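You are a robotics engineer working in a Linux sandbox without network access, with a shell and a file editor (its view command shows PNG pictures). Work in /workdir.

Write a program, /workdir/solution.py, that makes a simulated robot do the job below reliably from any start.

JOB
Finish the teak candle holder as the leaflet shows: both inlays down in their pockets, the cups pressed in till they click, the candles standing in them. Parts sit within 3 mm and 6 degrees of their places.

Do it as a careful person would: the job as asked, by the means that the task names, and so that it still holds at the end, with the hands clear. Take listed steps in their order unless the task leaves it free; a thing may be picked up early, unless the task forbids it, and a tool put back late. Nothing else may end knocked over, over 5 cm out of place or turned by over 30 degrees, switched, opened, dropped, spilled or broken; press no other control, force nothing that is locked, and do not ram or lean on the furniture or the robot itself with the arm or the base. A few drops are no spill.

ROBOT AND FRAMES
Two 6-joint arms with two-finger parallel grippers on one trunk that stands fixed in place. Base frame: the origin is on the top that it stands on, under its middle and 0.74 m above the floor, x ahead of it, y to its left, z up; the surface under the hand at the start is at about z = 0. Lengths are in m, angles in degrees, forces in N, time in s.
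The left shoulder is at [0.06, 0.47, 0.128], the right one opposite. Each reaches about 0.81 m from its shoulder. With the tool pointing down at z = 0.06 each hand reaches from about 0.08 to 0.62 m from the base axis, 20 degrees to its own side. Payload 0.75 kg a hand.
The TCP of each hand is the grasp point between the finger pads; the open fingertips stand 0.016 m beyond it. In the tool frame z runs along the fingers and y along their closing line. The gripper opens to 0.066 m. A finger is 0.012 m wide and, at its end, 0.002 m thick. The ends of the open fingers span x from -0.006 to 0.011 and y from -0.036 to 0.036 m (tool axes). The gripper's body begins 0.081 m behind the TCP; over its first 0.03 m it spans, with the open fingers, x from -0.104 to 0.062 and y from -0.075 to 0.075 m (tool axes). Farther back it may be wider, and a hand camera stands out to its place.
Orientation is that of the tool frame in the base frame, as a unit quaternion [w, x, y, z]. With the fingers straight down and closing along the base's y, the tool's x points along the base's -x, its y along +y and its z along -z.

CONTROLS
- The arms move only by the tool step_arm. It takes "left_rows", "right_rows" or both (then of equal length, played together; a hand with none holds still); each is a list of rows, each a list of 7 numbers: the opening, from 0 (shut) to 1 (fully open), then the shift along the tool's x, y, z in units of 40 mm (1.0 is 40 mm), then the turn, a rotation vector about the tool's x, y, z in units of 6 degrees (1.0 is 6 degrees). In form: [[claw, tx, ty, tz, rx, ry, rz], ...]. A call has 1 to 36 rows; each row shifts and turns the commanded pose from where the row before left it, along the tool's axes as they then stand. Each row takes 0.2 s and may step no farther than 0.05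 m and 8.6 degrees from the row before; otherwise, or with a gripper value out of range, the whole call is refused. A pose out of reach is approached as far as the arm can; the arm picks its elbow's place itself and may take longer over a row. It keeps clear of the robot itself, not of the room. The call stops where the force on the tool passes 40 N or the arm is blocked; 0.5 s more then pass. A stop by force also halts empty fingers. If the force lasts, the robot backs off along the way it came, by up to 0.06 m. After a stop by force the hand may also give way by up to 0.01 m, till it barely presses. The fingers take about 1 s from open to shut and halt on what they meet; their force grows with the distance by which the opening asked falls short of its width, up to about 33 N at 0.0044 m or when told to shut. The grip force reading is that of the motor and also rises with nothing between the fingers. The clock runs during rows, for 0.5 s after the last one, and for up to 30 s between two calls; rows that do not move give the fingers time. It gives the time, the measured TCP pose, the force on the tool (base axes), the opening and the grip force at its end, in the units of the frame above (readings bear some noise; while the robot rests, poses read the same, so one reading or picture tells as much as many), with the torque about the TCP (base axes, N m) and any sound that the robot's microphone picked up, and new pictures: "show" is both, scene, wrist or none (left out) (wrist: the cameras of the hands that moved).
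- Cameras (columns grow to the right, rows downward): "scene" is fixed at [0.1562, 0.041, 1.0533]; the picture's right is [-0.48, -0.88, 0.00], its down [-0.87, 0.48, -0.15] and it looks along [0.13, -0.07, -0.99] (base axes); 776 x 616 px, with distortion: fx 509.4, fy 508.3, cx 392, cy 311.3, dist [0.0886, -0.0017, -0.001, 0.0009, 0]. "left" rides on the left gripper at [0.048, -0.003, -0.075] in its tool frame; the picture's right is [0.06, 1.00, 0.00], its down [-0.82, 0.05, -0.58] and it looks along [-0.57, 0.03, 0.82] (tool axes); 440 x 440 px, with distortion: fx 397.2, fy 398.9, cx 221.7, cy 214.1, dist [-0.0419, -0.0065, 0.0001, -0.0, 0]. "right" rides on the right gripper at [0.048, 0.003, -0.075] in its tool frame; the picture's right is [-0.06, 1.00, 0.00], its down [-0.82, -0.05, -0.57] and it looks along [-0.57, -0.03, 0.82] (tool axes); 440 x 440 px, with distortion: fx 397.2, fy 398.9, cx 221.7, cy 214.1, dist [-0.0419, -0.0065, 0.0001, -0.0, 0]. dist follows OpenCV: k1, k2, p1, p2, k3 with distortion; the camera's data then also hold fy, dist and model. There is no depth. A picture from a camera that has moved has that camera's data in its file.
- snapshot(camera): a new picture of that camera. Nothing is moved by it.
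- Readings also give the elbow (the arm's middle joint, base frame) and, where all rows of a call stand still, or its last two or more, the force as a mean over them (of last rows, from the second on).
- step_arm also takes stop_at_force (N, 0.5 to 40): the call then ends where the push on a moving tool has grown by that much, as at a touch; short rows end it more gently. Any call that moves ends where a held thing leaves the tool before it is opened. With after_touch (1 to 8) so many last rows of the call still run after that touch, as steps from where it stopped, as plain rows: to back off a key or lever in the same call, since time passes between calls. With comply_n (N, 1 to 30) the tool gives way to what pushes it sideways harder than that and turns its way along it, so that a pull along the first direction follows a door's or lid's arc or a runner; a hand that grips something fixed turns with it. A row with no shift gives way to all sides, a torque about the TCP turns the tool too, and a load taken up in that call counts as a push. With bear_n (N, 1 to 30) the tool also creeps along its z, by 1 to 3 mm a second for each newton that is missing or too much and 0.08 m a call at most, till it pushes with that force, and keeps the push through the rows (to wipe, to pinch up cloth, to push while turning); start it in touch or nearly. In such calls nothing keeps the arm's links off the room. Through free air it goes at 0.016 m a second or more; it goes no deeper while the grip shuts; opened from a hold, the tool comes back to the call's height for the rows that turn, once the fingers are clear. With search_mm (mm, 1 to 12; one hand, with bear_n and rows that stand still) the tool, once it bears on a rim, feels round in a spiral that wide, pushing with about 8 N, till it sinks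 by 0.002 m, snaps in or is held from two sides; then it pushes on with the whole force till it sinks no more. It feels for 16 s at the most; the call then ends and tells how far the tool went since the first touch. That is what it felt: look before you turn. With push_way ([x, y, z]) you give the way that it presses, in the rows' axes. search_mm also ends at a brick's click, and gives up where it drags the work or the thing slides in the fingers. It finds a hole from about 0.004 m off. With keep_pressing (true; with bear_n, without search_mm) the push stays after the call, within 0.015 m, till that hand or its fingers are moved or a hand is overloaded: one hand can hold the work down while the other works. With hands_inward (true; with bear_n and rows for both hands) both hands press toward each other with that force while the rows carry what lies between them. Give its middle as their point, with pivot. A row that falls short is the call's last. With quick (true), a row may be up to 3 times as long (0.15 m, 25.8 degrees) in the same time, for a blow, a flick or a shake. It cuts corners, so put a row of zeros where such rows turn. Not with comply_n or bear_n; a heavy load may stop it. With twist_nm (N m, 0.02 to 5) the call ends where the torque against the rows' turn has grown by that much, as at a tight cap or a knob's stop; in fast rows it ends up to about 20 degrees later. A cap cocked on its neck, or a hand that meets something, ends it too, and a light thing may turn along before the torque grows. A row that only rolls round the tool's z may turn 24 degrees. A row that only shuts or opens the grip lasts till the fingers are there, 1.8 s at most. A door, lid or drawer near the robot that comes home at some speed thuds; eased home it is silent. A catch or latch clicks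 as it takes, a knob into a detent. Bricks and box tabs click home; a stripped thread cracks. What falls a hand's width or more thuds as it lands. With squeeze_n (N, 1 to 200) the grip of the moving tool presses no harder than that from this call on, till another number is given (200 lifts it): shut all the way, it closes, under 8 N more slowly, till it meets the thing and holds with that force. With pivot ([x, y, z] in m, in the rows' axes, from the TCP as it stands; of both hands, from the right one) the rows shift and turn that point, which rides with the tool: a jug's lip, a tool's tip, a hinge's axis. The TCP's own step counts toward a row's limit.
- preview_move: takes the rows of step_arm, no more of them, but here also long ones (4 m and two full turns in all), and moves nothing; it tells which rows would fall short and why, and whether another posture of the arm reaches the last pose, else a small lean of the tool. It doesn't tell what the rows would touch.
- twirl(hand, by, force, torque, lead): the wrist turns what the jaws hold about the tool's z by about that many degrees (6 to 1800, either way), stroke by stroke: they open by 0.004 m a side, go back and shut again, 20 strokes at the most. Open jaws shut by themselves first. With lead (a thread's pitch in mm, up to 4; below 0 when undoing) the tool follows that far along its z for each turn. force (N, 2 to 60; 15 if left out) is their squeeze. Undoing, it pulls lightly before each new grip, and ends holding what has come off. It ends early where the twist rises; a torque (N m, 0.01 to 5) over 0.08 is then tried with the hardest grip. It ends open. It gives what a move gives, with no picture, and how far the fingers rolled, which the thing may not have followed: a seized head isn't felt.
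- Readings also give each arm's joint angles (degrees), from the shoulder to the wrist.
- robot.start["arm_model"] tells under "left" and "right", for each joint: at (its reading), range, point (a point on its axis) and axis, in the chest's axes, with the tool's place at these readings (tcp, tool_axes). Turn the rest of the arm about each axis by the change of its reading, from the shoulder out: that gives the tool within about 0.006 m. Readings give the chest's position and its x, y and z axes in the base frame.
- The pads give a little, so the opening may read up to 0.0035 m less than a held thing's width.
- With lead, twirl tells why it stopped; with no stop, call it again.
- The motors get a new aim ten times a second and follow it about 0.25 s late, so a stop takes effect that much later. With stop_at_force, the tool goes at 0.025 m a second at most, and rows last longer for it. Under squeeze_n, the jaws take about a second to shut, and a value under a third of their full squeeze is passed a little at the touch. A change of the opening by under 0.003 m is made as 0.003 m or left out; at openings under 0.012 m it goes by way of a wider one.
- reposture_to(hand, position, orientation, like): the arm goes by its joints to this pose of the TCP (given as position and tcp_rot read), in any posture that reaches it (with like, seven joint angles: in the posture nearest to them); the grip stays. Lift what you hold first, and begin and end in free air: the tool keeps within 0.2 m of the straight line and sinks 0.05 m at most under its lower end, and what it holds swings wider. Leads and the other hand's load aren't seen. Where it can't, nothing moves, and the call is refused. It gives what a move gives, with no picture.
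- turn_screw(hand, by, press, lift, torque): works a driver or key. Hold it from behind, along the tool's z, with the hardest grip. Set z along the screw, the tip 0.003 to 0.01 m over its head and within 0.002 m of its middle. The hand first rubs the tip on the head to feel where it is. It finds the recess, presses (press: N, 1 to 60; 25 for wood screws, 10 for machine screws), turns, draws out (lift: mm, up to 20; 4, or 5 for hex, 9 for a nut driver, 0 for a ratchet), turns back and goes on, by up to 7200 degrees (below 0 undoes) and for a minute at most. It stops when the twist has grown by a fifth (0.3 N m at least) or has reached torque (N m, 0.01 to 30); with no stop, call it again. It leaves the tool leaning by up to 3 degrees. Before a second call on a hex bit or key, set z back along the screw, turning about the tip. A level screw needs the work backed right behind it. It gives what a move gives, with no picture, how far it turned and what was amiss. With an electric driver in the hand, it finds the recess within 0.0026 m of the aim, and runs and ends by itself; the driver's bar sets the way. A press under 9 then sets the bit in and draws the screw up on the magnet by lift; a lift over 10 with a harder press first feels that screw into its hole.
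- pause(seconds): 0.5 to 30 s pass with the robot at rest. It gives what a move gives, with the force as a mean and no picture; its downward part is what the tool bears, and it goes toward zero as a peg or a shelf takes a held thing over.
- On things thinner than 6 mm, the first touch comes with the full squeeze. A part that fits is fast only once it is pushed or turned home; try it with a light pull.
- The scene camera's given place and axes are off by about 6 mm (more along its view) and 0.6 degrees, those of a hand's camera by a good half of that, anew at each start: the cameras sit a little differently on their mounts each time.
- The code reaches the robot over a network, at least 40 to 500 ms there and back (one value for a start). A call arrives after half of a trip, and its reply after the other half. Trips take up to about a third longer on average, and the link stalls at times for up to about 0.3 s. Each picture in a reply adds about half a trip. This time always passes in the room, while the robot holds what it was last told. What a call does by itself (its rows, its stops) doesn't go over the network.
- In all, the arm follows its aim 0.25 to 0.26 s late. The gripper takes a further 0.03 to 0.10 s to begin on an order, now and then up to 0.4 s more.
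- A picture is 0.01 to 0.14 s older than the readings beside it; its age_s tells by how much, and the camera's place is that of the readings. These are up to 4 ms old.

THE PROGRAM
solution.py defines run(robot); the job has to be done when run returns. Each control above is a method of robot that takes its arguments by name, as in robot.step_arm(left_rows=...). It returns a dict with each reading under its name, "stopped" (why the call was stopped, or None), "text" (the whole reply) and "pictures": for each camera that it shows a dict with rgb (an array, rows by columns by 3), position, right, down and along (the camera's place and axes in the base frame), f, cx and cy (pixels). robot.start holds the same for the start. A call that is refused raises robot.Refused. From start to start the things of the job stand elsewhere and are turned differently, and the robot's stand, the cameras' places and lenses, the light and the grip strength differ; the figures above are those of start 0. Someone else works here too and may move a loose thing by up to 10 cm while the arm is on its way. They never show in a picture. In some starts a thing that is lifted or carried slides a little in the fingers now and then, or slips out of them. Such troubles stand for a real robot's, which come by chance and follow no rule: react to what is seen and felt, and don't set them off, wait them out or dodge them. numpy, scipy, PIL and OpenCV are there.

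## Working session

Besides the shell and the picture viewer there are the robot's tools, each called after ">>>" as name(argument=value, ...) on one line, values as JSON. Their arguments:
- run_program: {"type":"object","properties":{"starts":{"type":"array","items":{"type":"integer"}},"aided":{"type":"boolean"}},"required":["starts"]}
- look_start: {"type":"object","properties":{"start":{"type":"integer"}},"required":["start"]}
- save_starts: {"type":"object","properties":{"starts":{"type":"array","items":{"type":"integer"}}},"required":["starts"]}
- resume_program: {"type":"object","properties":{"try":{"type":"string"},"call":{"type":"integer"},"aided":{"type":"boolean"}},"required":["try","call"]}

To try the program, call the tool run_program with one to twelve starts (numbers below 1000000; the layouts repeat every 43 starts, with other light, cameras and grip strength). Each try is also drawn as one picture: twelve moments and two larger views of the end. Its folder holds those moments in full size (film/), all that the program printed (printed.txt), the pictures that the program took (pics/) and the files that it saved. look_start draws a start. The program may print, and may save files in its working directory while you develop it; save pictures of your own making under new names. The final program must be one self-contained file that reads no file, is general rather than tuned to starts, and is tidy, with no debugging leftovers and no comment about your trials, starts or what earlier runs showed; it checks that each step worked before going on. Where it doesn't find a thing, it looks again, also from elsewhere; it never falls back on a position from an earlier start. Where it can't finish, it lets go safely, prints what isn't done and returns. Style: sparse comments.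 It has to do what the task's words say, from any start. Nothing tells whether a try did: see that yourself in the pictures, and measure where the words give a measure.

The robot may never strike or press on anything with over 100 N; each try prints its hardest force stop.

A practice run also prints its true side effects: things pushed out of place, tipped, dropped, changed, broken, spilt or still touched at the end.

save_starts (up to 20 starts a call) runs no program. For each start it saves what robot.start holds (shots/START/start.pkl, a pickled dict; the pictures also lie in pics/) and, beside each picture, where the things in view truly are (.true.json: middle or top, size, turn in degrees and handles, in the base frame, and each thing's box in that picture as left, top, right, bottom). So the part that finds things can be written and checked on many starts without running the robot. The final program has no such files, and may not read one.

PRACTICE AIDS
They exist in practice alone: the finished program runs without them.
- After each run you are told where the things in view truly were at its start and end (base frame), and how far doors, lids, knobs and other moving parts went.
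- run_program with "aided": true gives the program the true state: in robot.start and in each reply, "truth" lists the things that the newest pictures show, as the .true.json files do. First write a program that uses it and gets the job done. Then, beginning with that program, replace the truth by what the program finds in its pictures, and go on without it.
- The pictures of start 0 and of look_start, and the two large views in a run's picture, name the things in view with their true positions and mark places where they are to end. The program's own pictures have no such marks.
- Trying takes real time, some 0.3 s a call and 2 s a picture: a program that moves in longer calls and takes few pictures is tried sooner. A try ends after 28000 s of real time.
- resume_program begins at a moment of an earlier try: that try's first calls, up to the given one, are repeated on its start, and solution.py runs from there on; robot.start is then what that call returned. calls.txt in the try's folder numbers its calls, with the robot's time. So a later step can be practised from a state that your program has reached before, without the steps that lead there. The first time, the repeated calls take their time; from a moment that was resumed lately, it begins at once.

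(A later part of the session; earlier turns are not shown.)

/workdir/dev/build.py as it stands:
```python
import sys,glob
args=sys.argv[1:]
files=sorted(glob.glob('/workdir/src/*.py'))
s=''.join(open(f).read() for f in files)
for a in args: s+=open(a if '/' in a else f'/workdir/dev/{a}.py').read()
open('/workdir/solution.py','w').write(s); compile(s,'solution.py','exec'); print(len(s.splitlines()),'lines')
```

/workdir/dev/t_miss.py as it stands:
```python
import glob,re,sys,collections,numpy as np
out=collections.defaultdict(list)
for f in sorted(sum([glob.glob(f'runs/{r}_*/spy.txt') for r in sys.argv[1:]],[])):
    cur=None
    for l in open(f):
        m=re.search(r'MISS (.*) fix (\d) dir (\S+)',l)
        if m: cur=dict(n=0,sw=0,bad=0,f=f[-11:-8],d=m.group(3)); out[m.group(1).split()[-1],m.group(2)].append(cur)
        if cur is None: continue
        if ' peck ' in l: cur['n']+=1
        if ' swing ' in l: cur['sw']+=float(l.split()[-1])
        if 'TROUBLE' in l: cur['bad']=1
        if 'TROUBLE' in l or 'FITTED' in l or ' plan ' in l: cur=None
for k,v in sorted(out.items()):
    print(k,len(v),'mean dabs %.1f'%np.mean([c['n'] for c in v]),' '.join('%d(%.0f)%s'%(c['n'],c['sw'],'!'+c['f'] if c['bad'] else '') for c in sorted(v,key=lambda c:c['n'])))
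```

>>> run_program(starts=[254,219,165,150,250,251,253,238,245,226], aided=true)

```text
start 254: the program ran to its end; ended at 612 s after 225 calls; force stops 0; side effects: none; picture: runs/034_start254/film.png
truly, at the start (base frame, m): teak slab middle [0.342, -0.123, 0.054], turned 175.0 degrees; butterfly inlay middle [0.216, 0.083, 0.021], turned -14.0 degrees; butterfly inlay middle [0.213, 0.243, 0.021], turned -120.0 degrees; short candle middle [0.347, -0.336, 0.064], turned -90.0 degrees; middling candle middle [0.347, -0.401, 0.079], turned -90.0 degrees; tall candle middle [0.348, -0.271, 0.094], turned -90.0 degrees; brass candle cup middle [0.434, 0.272, 0.028], turned 134.0 degrees; brass candle cup middle [0.407, 0.001, 0.028], turned -147.0 degrees; brass candle cup middle [0.445, 0.088, 0.028], turned -3.0 degrees; candle work board middle [0.349, -0.066, 0.017], turned -90.0 degrees; candle holder leaflet middle [0.645, -0.135, 0.133], turned -90.0 degrees
truly, at the end (base frame, m): teak slab middle [0.342, -0.123, 0.054], turned 175.0 degrees; butterfly inlay middle [0.295, -0.119, 0.099], turned 175.0 degrees; butterfly inlay middle [0.389, -0.128, 0.099], turned -5.0 degrees; short candle middle [0.247, -0.115, 0.142], turned -45.0 degrees; middling candle middle [0.342, -0.123, 0.157], turned -52.0 degrees; tall candle middle [0.436, -0.132, 0.172], turned 123.0 degrees; brass candle cup middle [0.436, -0.132, 0.1], turned 163.0 degrees; brass candle cup middle [0.342, -0.123, 0.1], turned -143.0 degrees; brass candle cup middle [0.247, -0.115, 0.1], turned -27.0 degrees
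Setback: the cup is not where it was
The candle holder is finished.
wall 921 cpu 134 pics 124

start 219: the program ran to its end; ended at 883 s after 341 calls; force stops 0; side effects: none; picture: runs/034_start219/film.png
truly, at the start (base frame, m): teak slab middle [0.413, -0.016, 0.054], turned 122.0 degrees; butterfly inlay middle [0.334, 0.293, 0.021], turned 52.0 degrees; butterfly inlay middle [0.217, 0.306, 0.021], turned 110.0 degrees; short candle middle [0.347, -0.274, 0.064], turned -92.0 degrees; middling candle middle [0.345, -0.339, 0.079], turned -92.0 degrees; tall candle middle [0.35, -0.209, 0.094], turned -92.0 degrees; brass candle cup middle [0.231, 0.133, 0.028], turned 123.0 degrees; brass candle cup middle [0.468, 0.241, 0.028], turned -149.0 degrees; brass candle cup middle [0.364, 0.382, 0.028], turned 64.0 degrees; candle work board middle [0.356, -0.004, 0.017], turned -92.0 degrees; candle holder leaflet middle [0.662, -0.015, 0.133], turned -90.0 degrees
truly, at the end (base frame, m): teak slab middle [0.413, -0.016, 0.054], turned 122.0 degrees; butterfly inlay middle [0.438, -0.056, 0.099], turned -58.0 degrees; butterfly inlay middle [0.388, 0.024, 0.099], turned 122.0 degrees; short candle middle [0.362, 0.064, 0.142], turned -78.0 degrees; middling candle middle [0.413, -0.016, 0.157], turned 109.0 degrees; tall candle middle [0.463, -0.097, 0.172], turned -14.0 degrees; brass candle cup middle [0.463, -0.096, 0.1], turned 85.0 degrees; brass candle cup middle [0.413, -0.016, 0.1], turned -172.0 degrees; brass candle cup middle [0.362, 0.065, 0.1], turned 15.0 degrees
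Setback: the tall candle does not go in
Setback: the tall candle does not go in
Setback: the tall candle does not go in
Setback: the tall candle does not go in
The candle holder is finished.
wall 1254 cpu 163 pics 175

start 165: the program ran to its end; ended at 537 s after 188 calls; force stops 0; side effects: none; picture: runs/034_start165/film.png
truly, at the start (base frame, m): teak slab middle [0.302, -0.049, 0.054], turned 2.0 degrees; butterfly inlay middle [0.275, 0.207, 0.021], turned 167.0 degrees; butterfly inlay middle [0.267, 0.389, 0.021], turned 45.0 degrees; short candle middle [0.353, -0.237, 0.064], turned -89.0 degrees; middling candle middle [0.354, -0.302, 0.079], turned -89.0 degrees; tall candle middle [0.352, -0.172, 0.094], turned -89.0 degrees; brass candle cup middle [0.29, 0.121, 0.028], turned -115.0 degrees; brass candle cup middle [0.363, 0.269, 0.028], turned 137.0 degrees; brass candle cup middle [0.375, 0.156, 0.028], turned 48.0 degrees; candle work board middle [0.348, 0.033, 0.017], turned -89.0 degrees; candle holder leaflet middle [0.657, 0.04, 0.133], turned -87.0 degrees
truly, at the end (base frame, m): teak slab middle [0.302, -0.046, 0.054], turned 3.0 degrees; butterfly inlay middle [0.255, -0.049, 0.099], turned -177.0 degrees; butterfly inlay middle [0.349, -0.044, 0.099], turned -177.0 degrees; short candle middle [0.207, -0.052, 0.142], turned -71.0 degrees; middling candle middle [0.302, -0.047, 0.157], turned -62.0 degrees; tall candle middle [0.397, -0.042, 0.172], turned 110.0 degrees; brass candle cup middle [0.207, -0.051, 0.1], turned -152.0 degrees; brass candle cup middle [0.397, -0.041, 0.1], turned 56.0 degrees; brass candle cup middle [0.302, -0.046, 0.1], turned 38.0 degrees
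The candle holder is finished.
wall 824 cpu 127 pics 99

start 150: the program ran to its end; ended at 624 s after 235 calls; force stops 0; side effects: none; picture: runs/034_start150/film.png
truly, at the start (base frame, m): teak slab middle [0.331, -0.095, 0.054], turned -7.0 degrees; butterfly inlay middle [0.37, 0.041, 0.021], turned -178.0 degrees; butterfly inlay middle [0.19, 0.277, 0.019], turned -48.0 degrees; short candle middle [0.361, -0.306, 0.064], turned -91.0 degrees; middling candle middle [0.36, -0.371, 0.079], turned -91.0 degrees; tall candle middle [0.362, -0.241, 0.094], turned -91.0 degrees; brass candle cup middle [0.438, 0.06, 0.028], turned 12.0 degrees; brass candle cup middle [0.473, 0.218, 0.028], turned 55.0 degrees; brass candle cup middle [0.436, 0.159, 0.028], turned -81.0 degrees; candle work board middle [0.365, -0.036, 0.017], turned -91.0 degrees; candle holder leaflet middle [0.662, -0.015, 0.133], turned -90.0 degrees
truly, at the end (base frame, m): teak slab middle [0.331, -0.093, 0.054], turned -7.0 degrees; butterfly inlay middle [0.284, -0.087, 0.099], turned 173.0 degrees; butterfly inlay middle [0.379, -0.098, 0.099], turned -7.0 degrees; short candle middle [0.237, -0.082, 0.142], turned -49.0 degrees; middling candle middle [0.33, -0.093, 0.157], turned -53.0 degrees; tall candle middle [0.426, -0.103, 0.172], turned 121.0 degrees; brass candle cup middle [0.331, -0.092, 0.1], turned 5.0 degrees; brass candle cup middle [0.237, -0.081, 0.1], turned 22.0 degrees; brass candle cup middle [0.425, -0.104, 0.1], turned -65.0 degrees
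Setback: lost sight of the cup
Setback: the cup is not where it was
The candle holder is finished.
wall 961 cpu 142 pics 124

start 250: the program ran to its end; ended at 561 s after 219 calls; force stops 0; side effects: none; picture: runs/034_start250/film.png
truly, at the start (base frame, m): teak slab middle [0.303, -0.08, 0.054], turned -35.0 degrees; butterfly inlay middle [0.412, 0.136, 0.021], turned 99.0 degrees; butterfly inlay middle [0.298, 0.342, 0.021], turned 11.0 degrees; short candle middle [0.373, -0.3, 0.064], turned -89.0 degrees; middling candle middle [0.373, -0.365, 0.079], turned -89.0 degrees; tall candle middle [0.372, -0.235, 0.094], turned -89.0 degrees; brass candle cup middle [0.481, 0.027, 0.028], turned 93.0 degrees; brass candle cup middle [0.335, 0.223, 0.028], turned -152.0 degrees; brass candle cup middle [0.413, 0.27, 0.028], turned -113.0 degrees; candle work board middle [0.369, -0.03, 0.017], turned -89.0 degrees; candle holder leaflet middle [0.66, -0.021, 0.133], turned -91.0 degrees
truly, at the end (base frame, m): teak slab middle [0.303, -0.08, 0.054], turned -35.0 degrees; butterfly inlay middle [0.264, -0.054, 0.099], turned 145.0 degrees; butterfly inlay middle [0.342, -0.108, 0.099], turned -34.0 degrees; short candle middle [0.225, -0.027, 0.142], turned -76.0 degrees; middling candle middle [0.302, -0.08, 0.157], turned -47.0 degrees; tall candle middle [0.381, -0.134, 0.172], turned -69.0 degrees; brass candle cup middle [0.303, -0.08, 0.1], turned 62.0 degrees; brass candle cup middle [0.381, -0.134, 0.1], turned -148.0 degrees; brass candle cup middle [0.225, -0.026, 0.1], turned -135.0 degrees
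The candle holder is finished.
wall 859 cpu 117 pics 113

start 251: the program ran to its end; ended at 480 s after 177 calls; force stops 0; side effects: none; picture: runs/034_start251/film.png
truly, at the start (base frame, m): teak slab middle [0.302, -0.049, 0.054], turned 2.0 degrees; butterfly inlay middle [0.275, 0.207, 0.021], turned 167.0 degrees; butterfly inlay middle [0.267, 0.389, 0.021], turned 45.0 degrees; short candle middle [0.353, -0.237, 0.064], turned -89.0 degrees; middling candle middle [0.354, -0.302, 0.079], turned -89.0 degrees; tall candle middle [0.352, -0.172, 0.094], turned -89.0 degrees; brass candle cup middle [0.29, 0.121, 0.028], turned -115.0 degrees; brass candle cup middle [0.363, 0.269, 0.028], turned 137.0 degrees; brass candle cup middle [0.375, 0.156, 0.028], turned 48.0 degrees; candle work board middle [0.348, 0.033, 0.017], turned -89.0 degrees; candle holder leaflet middle [0.657, 0.04, 0.133], turned -87.0 degrees
truly, at the end (base frame, m): teak slab middle [0.302, -0.049, 0.054], turned 2.0 degrees; butterfly inlay middle [0.254, -0.05, 0.099], turned -178.0 degrees; butterfly inlay middle [0.349, -0.047, 0.099], turned -178.0 degrees; short candle middle [0.207, -0.052, 0.142], turned -50.0 degrees; middling candle middle [0.302, -0.049, 0.157], turned -56.0 degrees; tall candle middle [0.397, -0.045, 0.172], turned 112.0 degrees; brass candle cup middle [0.397, -0.046, 0.1], turned -72.0 degrees; brass candle cup middle [0.207, -0.052, 0.1], turned 106.0 degrees; brass candle cup middle [0.302, -0.049, 0.1], turned 18.0 degrees
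The candle holder is finished.
wall 772 cpu 106 pics 90

start 253: the program ran to its end; ended at 695 s after 270 calls; force stops 0; side effects: none; picture: runs/034_start253/film.png
truly, at the start (base frame, m): teak slab middle [0.318, -0.02, 0.054], turned 172.0 degrees; butterfly inlay middle [0.281, 0.234, 0.021], turned 2.0 degrees; butterfly inlay middle [0.256, 0.402, 0.021], turned -36.0 degrees; short candle middle [0.372, -0.261, 0.064], turned -88.0 degrees; middling candle middle [0.374, -0.326, 0.079], turned -88.0 degrees; tall candle middle [0.369, -0.196, 0.094], turned -88.0 degrees; brass candle cup middle [0.346, 0.353, 0.028], turned -38.0 degrees; brass candle cup middle [0.441, 0.103, 0.028], turned -14.0 degrees; brass candle cup middle [0.222, 0.148, 0.028], turned -16.0 degrees; candle work board middle [0.362, 0.008, 0.017], turned -88.0 degrees; candle holder leaflet middle [0.662, 0.035, 0.133], turned -90.0 degrees
truly, at the end (base frame, m): teak slab middle [0.317, -0.018, 0.054], turned 172.0 degrees; butterfly inlay middle [0.365, -0.025, 0.099], turned 171.0 degrees; butterfly inlay middle [0.27, -0.011, 0.099], turned -9.0 degrees; short candle middle [0.223, -0.004, 0.142], turned -55.0 degrees; middling candle middle [0.318, -0.018, 0.157], turned 99.0 degrees; tall candle middle [0.411, -0.032, 0.172], turned 129.0 degrees; brass candle cup middle [0.317, -0.018, 0.1], turned -83.0 degrees; brass candle cup middle [0.223, -0.004, 0.1], turned -84.0 degrees; brass candle cup middle [0.411, -0.032, 0.1], turned 14.0 degrees
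Setback: the inlay does not go in
Setback: the cup is not where it was
Setback: lost sight of the cup
Setback: the cup is not where it was
Setback: the cup does not go in
The candle holder is finished.
wall 1027 cpu 129 pics 140

start 238: the program ran to its end; ended at 542 s after 198 calls; force stops 0; side effects: none; picture: runs/034_start238/film.png
truly, at the start (base frame, m): teak slab middle [0.259, 0.081, 0.054], turned -177.0 degrees; butterfly inlay middle [0.484, 0.189, 0.021], turned 47.0 degrees; butterfly inlay middle [0.271, 0.215, 0.021], turned 78.0 degrees; short candle middle [0.377, -0.315, 0.064], turned -89.0 degrees; middling candle middle [0.378, -0.38, 0.079], turned -89.0 degrees; tall candle middle [0.376, -0.25, 0.094], turned -89.0 degrees; brass candle cup middle [0.336, 0.273, 0.028], turned -178.0 degrees; brass candle cup middle [0.476, 0.127, 0.028], turned 172.0 degrees; brass candle cup middle [0.421, 0.343, 0.028], turned 177.0 degrees; candle work board middle [0.373, -0.045, 0.017], turned -89.0 degrees; candle holder leaflet middle [0.664, -0.089, 0.133], turned -91.0 degrees
truly, at the end (base frame, m): teak slab middle [0.258, 0.081, 0.054], turned -176.0 degrees; butterfly inlay middle [0.211, 0.078, 0.099], turned 4.0 degrees; butterfly inlay middle [0.306, 0.084, 0.099], turned -176.0 degrees; short candle middle [0.354, 0.087, 0.142], turned 111.0 degrees; middling candle middle [0.259, 0.081, 0.157], turned -131.0 degrees; tall candle middle [0.164, 0.075, 0.172], turned -95.0 degrees; brass candle cup middle [0.258, 0.081, 0.1], turned 145.0 degrees; brass candle cup middle [0.353, 0.087, 0.1], turned 54.0 degrees; brass candle cup middle [0.164, 0.075, 0.1], turned 153.0 degrees
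Setback: lost sight of the inlay
Setback: the inlay is not where it was
Setback: the cup does not go in
The candle holder is finished.
wall 819 cpu 107 pics 106

start 245: the program ran to its end; ended at 563 s after 199 calls; force stops 0; side effects: none; picture: runs/034_start245/film.png
truly, at the start (base frame, m): teak slab middle [0.312, -0.01, 0.054], turned 74.0 degrees; butterfly inlay middle [0.491, 0.292, 0.021], turned -56.0 degrees; butterfly inlay middle [0.246, 0.366, 0.021], turned 29.0 degrees; short candle middle [0.376, -0.266, 0.064], turned -90.0 degrees; middling candle middle [0.376, -0.331, 0.079], turned -90.0 degrees; tall candle middle [0.377, -0.201, 0.094], turned -90.0 degrees; brass candle cup middle [0.267, 0.243, 0.028], turned 95.0 degrees; brass candle cup middle [0.464, 0.081, 0.028], turned -170.0 degrees; brass candle cup middle [0.464, 0.022, 0.028], turned 102.0 degrees; candle work board middle [0.378, 0.004, 0.017], turned -90.0 degrees; candle holder leaflet middle [0.662, 0.035, 0.133], turned -90.0 degrees
truly, at the end (base frame, m): teak slab middle [0.312, -0.011, 0.054], turned 74.0 degrees; butterfly inlay middle [0.324, 0.035, 0.099], turned -106.0 degrees; butterfly inlay middle [0.298, -0.057, 0.099], turned 74.0 degrees; short candle middle [0.337, 0.081, 0.142], turned -154.0 degrees; middling candle middle [0.312, -0.011, 0.157], turned 101.0 degrees; tall candle middle [0.286, -0.102, 0.172], turned -95.0 degrees; brass candle cup middle [0.338, 0.081, 0.1], turned 54.0 degrees; brass candle cup middle [0.312, -0.011, 0.1], turned 170.0 degrees; brass candle cup middle [0.286, -0.102, 0.1], turned 111.0 degrees
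Setback: the cup does not go in
The candle holder is finished.
wall 824 cpu 109 pics 107

start 226: the program ran to its end; ended at 440 s after 168 calls; force stops 0; side effects: none; picture: runs/034_start226/film.png
truly, at the start (base frame, m): teak slab middle [0.309, 0.028, 0.054], turned 57.0 degrees; butterfly inlay middle [0.481, 0.059, 0.021], turned -95.0 degrees; butterfly inlay middle [0.239, 0.304, 0.021], turned -75.0 degrees; short candle middle [0.373, -0.253, 0.064], turned -90.0 degrees; middling candle middle [0.374, -0.318, 0.079], turned -90.0 degrees; tall candle middle [0.373, -0.188, 0.094], turned -90.0 degrees; brass candle cup middle [0.337, 0.206, 0.028], turned -112.0 degrees; brass candle cup middle [0.407, 0.23, 0.028], turned 14.0 degrees; brass candle cup middle [0.398, 0.355, 0.028], turned 46.0 degrees; candle work board middle [0.372, 0.017, 0.017], turned -90.0 degrees; candle holder leaflet middle [0.662, 0.035, 0.133], turned -90.0 degrees
truly, at the end (base frame, m): teak slab middle [0.309, 0.029, 0.054], turned 57.0 degrees; butterfly inlay middle [0.283, -0.011, 0.099], turned -123.0 degrees; butterfly inlay middle [0.335, 0.069, 0.099], turned -123.0 degrees; short candle middle [0.361, 0.108, 0.142], turned -44.0 degrees; middling candle middle [0.309, 0.029, 0.157], turned -132.0 degrees; tall candle middle [0.257, -0.051, 0.172], turned -112.0 degrees; brass candle cup middle [0.257, -0.051, 0.1], turned -89.0 degrees; brass candle cup middle [0.309, 0.029, 0.1], turned -26.0 degrees; brass candle cup middle [0.361, 0.108, 0.1], turned -36.0 degrees
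The candle holder is finished.
wall 678 cpu 88 pics 88
```

```bash
cd /workdir; python3 dev/t_miss.py 034; awk '/plan tall candle/{f=1} /FITTED tall/{f=0} f' runs/034_start219/spy.txt | grep -vE "inspect|seated" | cut -c1-100 | head -60
```

```text
('candle', '0') 20 mean dabs 3.9 2(2) 2(0) 2(0) 2(1) 2(0) 2(0) 2(0) 2(0) 2(0) 2(1) 2(0) 3(0) 3(1) 3(0) 4(3) 4(2) 8(31)!219 9(34)!219 10(34)!219 11(33)!219
('candle', '1') 18 mean dabs 2.2 1(0) 1(0) 2(0) 2(0) 2(0) 2(2) 2(1) 2(1) 2(0) 2(2) 2(0) 2(0) 2(0) 3(3) 3(0) 3(1) 3(1) 3(4)
('cup', '0') 16 mean dabs 2.9 1(0) 1(0) 2(2) 2(0) 2(11)!238 2(0) 2(0) 2(2) 2(9)!253 2(0) 3(2) 3(11)!245 3(2) 5(0) 6(5) 8(0)
('cup', '1') 17 mean dabs 2.4 1(0) 2(4) 2(2) 2(0) 2(3) 2(0) 2(3) 2(4) 2(0) 2(2) 2(0) 2(0) 3(0) 3(4) 3(0) 4(0) 4(7)
('inlay', '0') 10 mean dabs 3.9 2(0) 2(0) 2(0) 2(0) 2(0) 2(0) 3(0) 3(0) 3(0) 18(0)!253
('inlay', '1') 11 mean dabs 2.6 2(0) 2(0) 2(0) 2(0) 2(0) 2(0) 3(1) 3(0) 3(0) 4(0) 4(0)
158 plan tall candle [ 348.5 -207.4   91.9] lean 0 right tilt -52 final 0 cost 2.6 
159 plan tall candle [ 347.8 -208.    92.5] lean 1 right tilt -52 final 0 cost 2.6 
165 picked open 20.0 F 27.7 off [-0.9  0.   1.1 -0.2  0.3 -0.2]
167   see 0.84 0.82/370 h 58.2 tip [-102.    -0.4   71.6] -52.8
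168   see 0.86 0.82/349 h 39.6 tip [-102.    -0.4   71.6] -52.8
168 MISS tall candle fix 0 dir -16
169   peck [-0.  -0.8 30.7  0.6 -1.  -0.7]  Fz 9.3
170   see 0.81 0.80/310 h 43.3 tip [-103.7   -0.8   69.2] -54.1
170   swing 2.9
171   peck [ 0.9  0.9 31.2  0.8 -1.1 -0.3]  Fz 10.3
172   see 0.80 0.79/311 h 43.5 tip [-105.9   -1.3   65.8] -56.0
172   swing 4.2
173   peck [ 1.2 -0.2 31.2  0.8 -1.6  0.1]  Fz 10.0
174   see 0.75 0.82/310 h 41.2 tip [-108.2   -1.4   62. ] -58.0
174   swing 4.4
175   peck [ 0.9  0.7 30.8  0.9 -1.5 -0.1]  Fz 9.8
176   see 0.79 0.81/318 h 42.6 tip [-110.4   -1.3   58. ] -60.1
176   swing 4.5
177   peck [-1.   0.1 30.8  0.7 -1.5 -0.1]  Fz 9.8
178   see 0.79 0.81/312 h 42.5 tip [-112.2   -1.4   54.4] -62.0
178   swing 4.0
179   peck [-0.2 -1.1 31.2  0.7 -1.5 -0.1]  Fz 10.3
180   see 0.78 0.82/303 h 42.2 tip [-113.8   -1.6   51. ] -63.7
180   swing 3.8
181   peck [-0.6  0.3 31.1  0.9 -1.3 -0.1]  Fz 8.8
182   see 0.80 0.82/314 h 42.8 tip [-115.2   -1.4   47.7] -65.4
182   swing 3.6
183   peck [-1.1 -0.5 31.3  0.8 -1.5 -0.2]  Fz 9.0
184   see 0.82 0.82/315 h 42.7 tip [-116.6   -1.5   44.3] -67.0
184   swing 3.7
184 TROUBLE insert the tall candle does not go in
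186   see 0.85 0.82/366 h 65.6 tip [-117.3   -1.4   44.8] -66.7
187   see 0.85 0.81/369 h 39.4 tip [-117.3   -1.3   44.8] -66.7
187 MISS tall candle fix 1 dir 208
188   peck [ 3.8  3.2 30.9  0.1 -0.8 -0. ]  Fz 5.5
189   see 0.86 0.82/370 h 42.5 tip [-117.4   -1.2   44.6] -66.8
189   swing 0.3
190   peck [ 0.3  0.6 24.5 -0.1 -0.2  0.2]  Fz 2.5
193   low [ 0.1  0.9  1.6 -0.1  0.   0. ]  Fz 2.8
196 plan tall candle [461.4 -99.1 172. ] lean 0 right tilt -52 final 0 cost 2.8 
197 plan tall candle [461.6 -99.3 171.2] lean 0 right tilt -52 final 0 cost 2.8 
205 picked open 20.4 F 26.7 off [-1.   0.   0.1  0.  -0.1  0.1]
206   see 0.84 0.82/388 h 62.7 tip [-101.1    0.1   73.6] -52.3
207   see 0.85 0.82/364 h 40.9 tip [-101.1    0.1   73.6] -52.3
207 MISS tall candle fix 0 dir -6
208   peck [-1.1  1.8 30.5 -0.5  0.7 -0.3]  Fz 7.2
209   see 0.82 0.81/308 h 42.5 tip [-102.4   -0.7   71.9] -53.3
209   swing 2.3
210   peck [-1.5 -1.4 31.4 -1.2  0.9 -0.2]  Fz 9.9
211   see 0.82 0.81/321 h 41.0 tip [-104.9   -1.4   68.2] -55.4
211   swing 4.6
212   peck [ 0.3 -0.9 30.6 -1.2  0.7 -0. ]  Fz 9.9
213   see 0.77 0.81/314 h 41.7 tip [-107.3   -1.8   64.4] -57.4
213   swing 4.4
214   peck [ 0.1  0.4 31.  -1.3  0.8 -0.2]  Fz 9.6
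215   see 0.81 0.82/327 h 42.8 tip [-109.2   -1.9   61.2] -59.1
215   swing 3.8
216   peck [ 0.8 -0.3 30.9 -1.4  0.8 -0.2]  Fz 10.0
217   see 0.78 0.80/314 h 42.5 tip [-111.2   -2.    57.4] -61.1
217   swing 4.3
```

```bash
cd /workdir && python3 dev/build.py && python3 dev/lint.py; wc -l solution.py; diff solution.py dev/sol_032.py
```

```text
1962 lines
unused arg edges eye
unused arg edges eye
unused arg edges eye
unused arg edges eye
1962 solution.py
1806,1809c1806
<         """Dabs the held part's foot at the mouth of its seat, in a widening spiral, till it goes down.
< 
<         A dab on the rim can swing the part between the fingers, which counts toward what that dab missed by.
<         """
---
>         """Dabs the held part's foot at the mouth of its seat, in a widening spiral, till it goes down."""
1811c1808
<         depth, planned = DEPTHS[family(name)], arm.in_hand
---
>         depth = DEPTHS[family(name)]
1815d1811
<             foot = arm.load[0].pose[:2, 3]
1817,1820d1812
<             if attempt:
<                 arm.learn(shift(*foot - arm.load[0].pose[:2, 3]) @ arm.pose, 0.6)
<                 if angle_between(planned, arm.in_hand) > 14 * DEG:
<                     break
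```

```bash
cd /workdir && cp solution.py dev/sol_035.py && md5sum solution.py && grep -n -i -E "truth|debug|spy|open\(|pickle|imwrite|np\.save|start [0-9]|trial|earlier run" solution.py
```

```text
9057cb140ef2dc823b3742b4df57e166  solution.py
```

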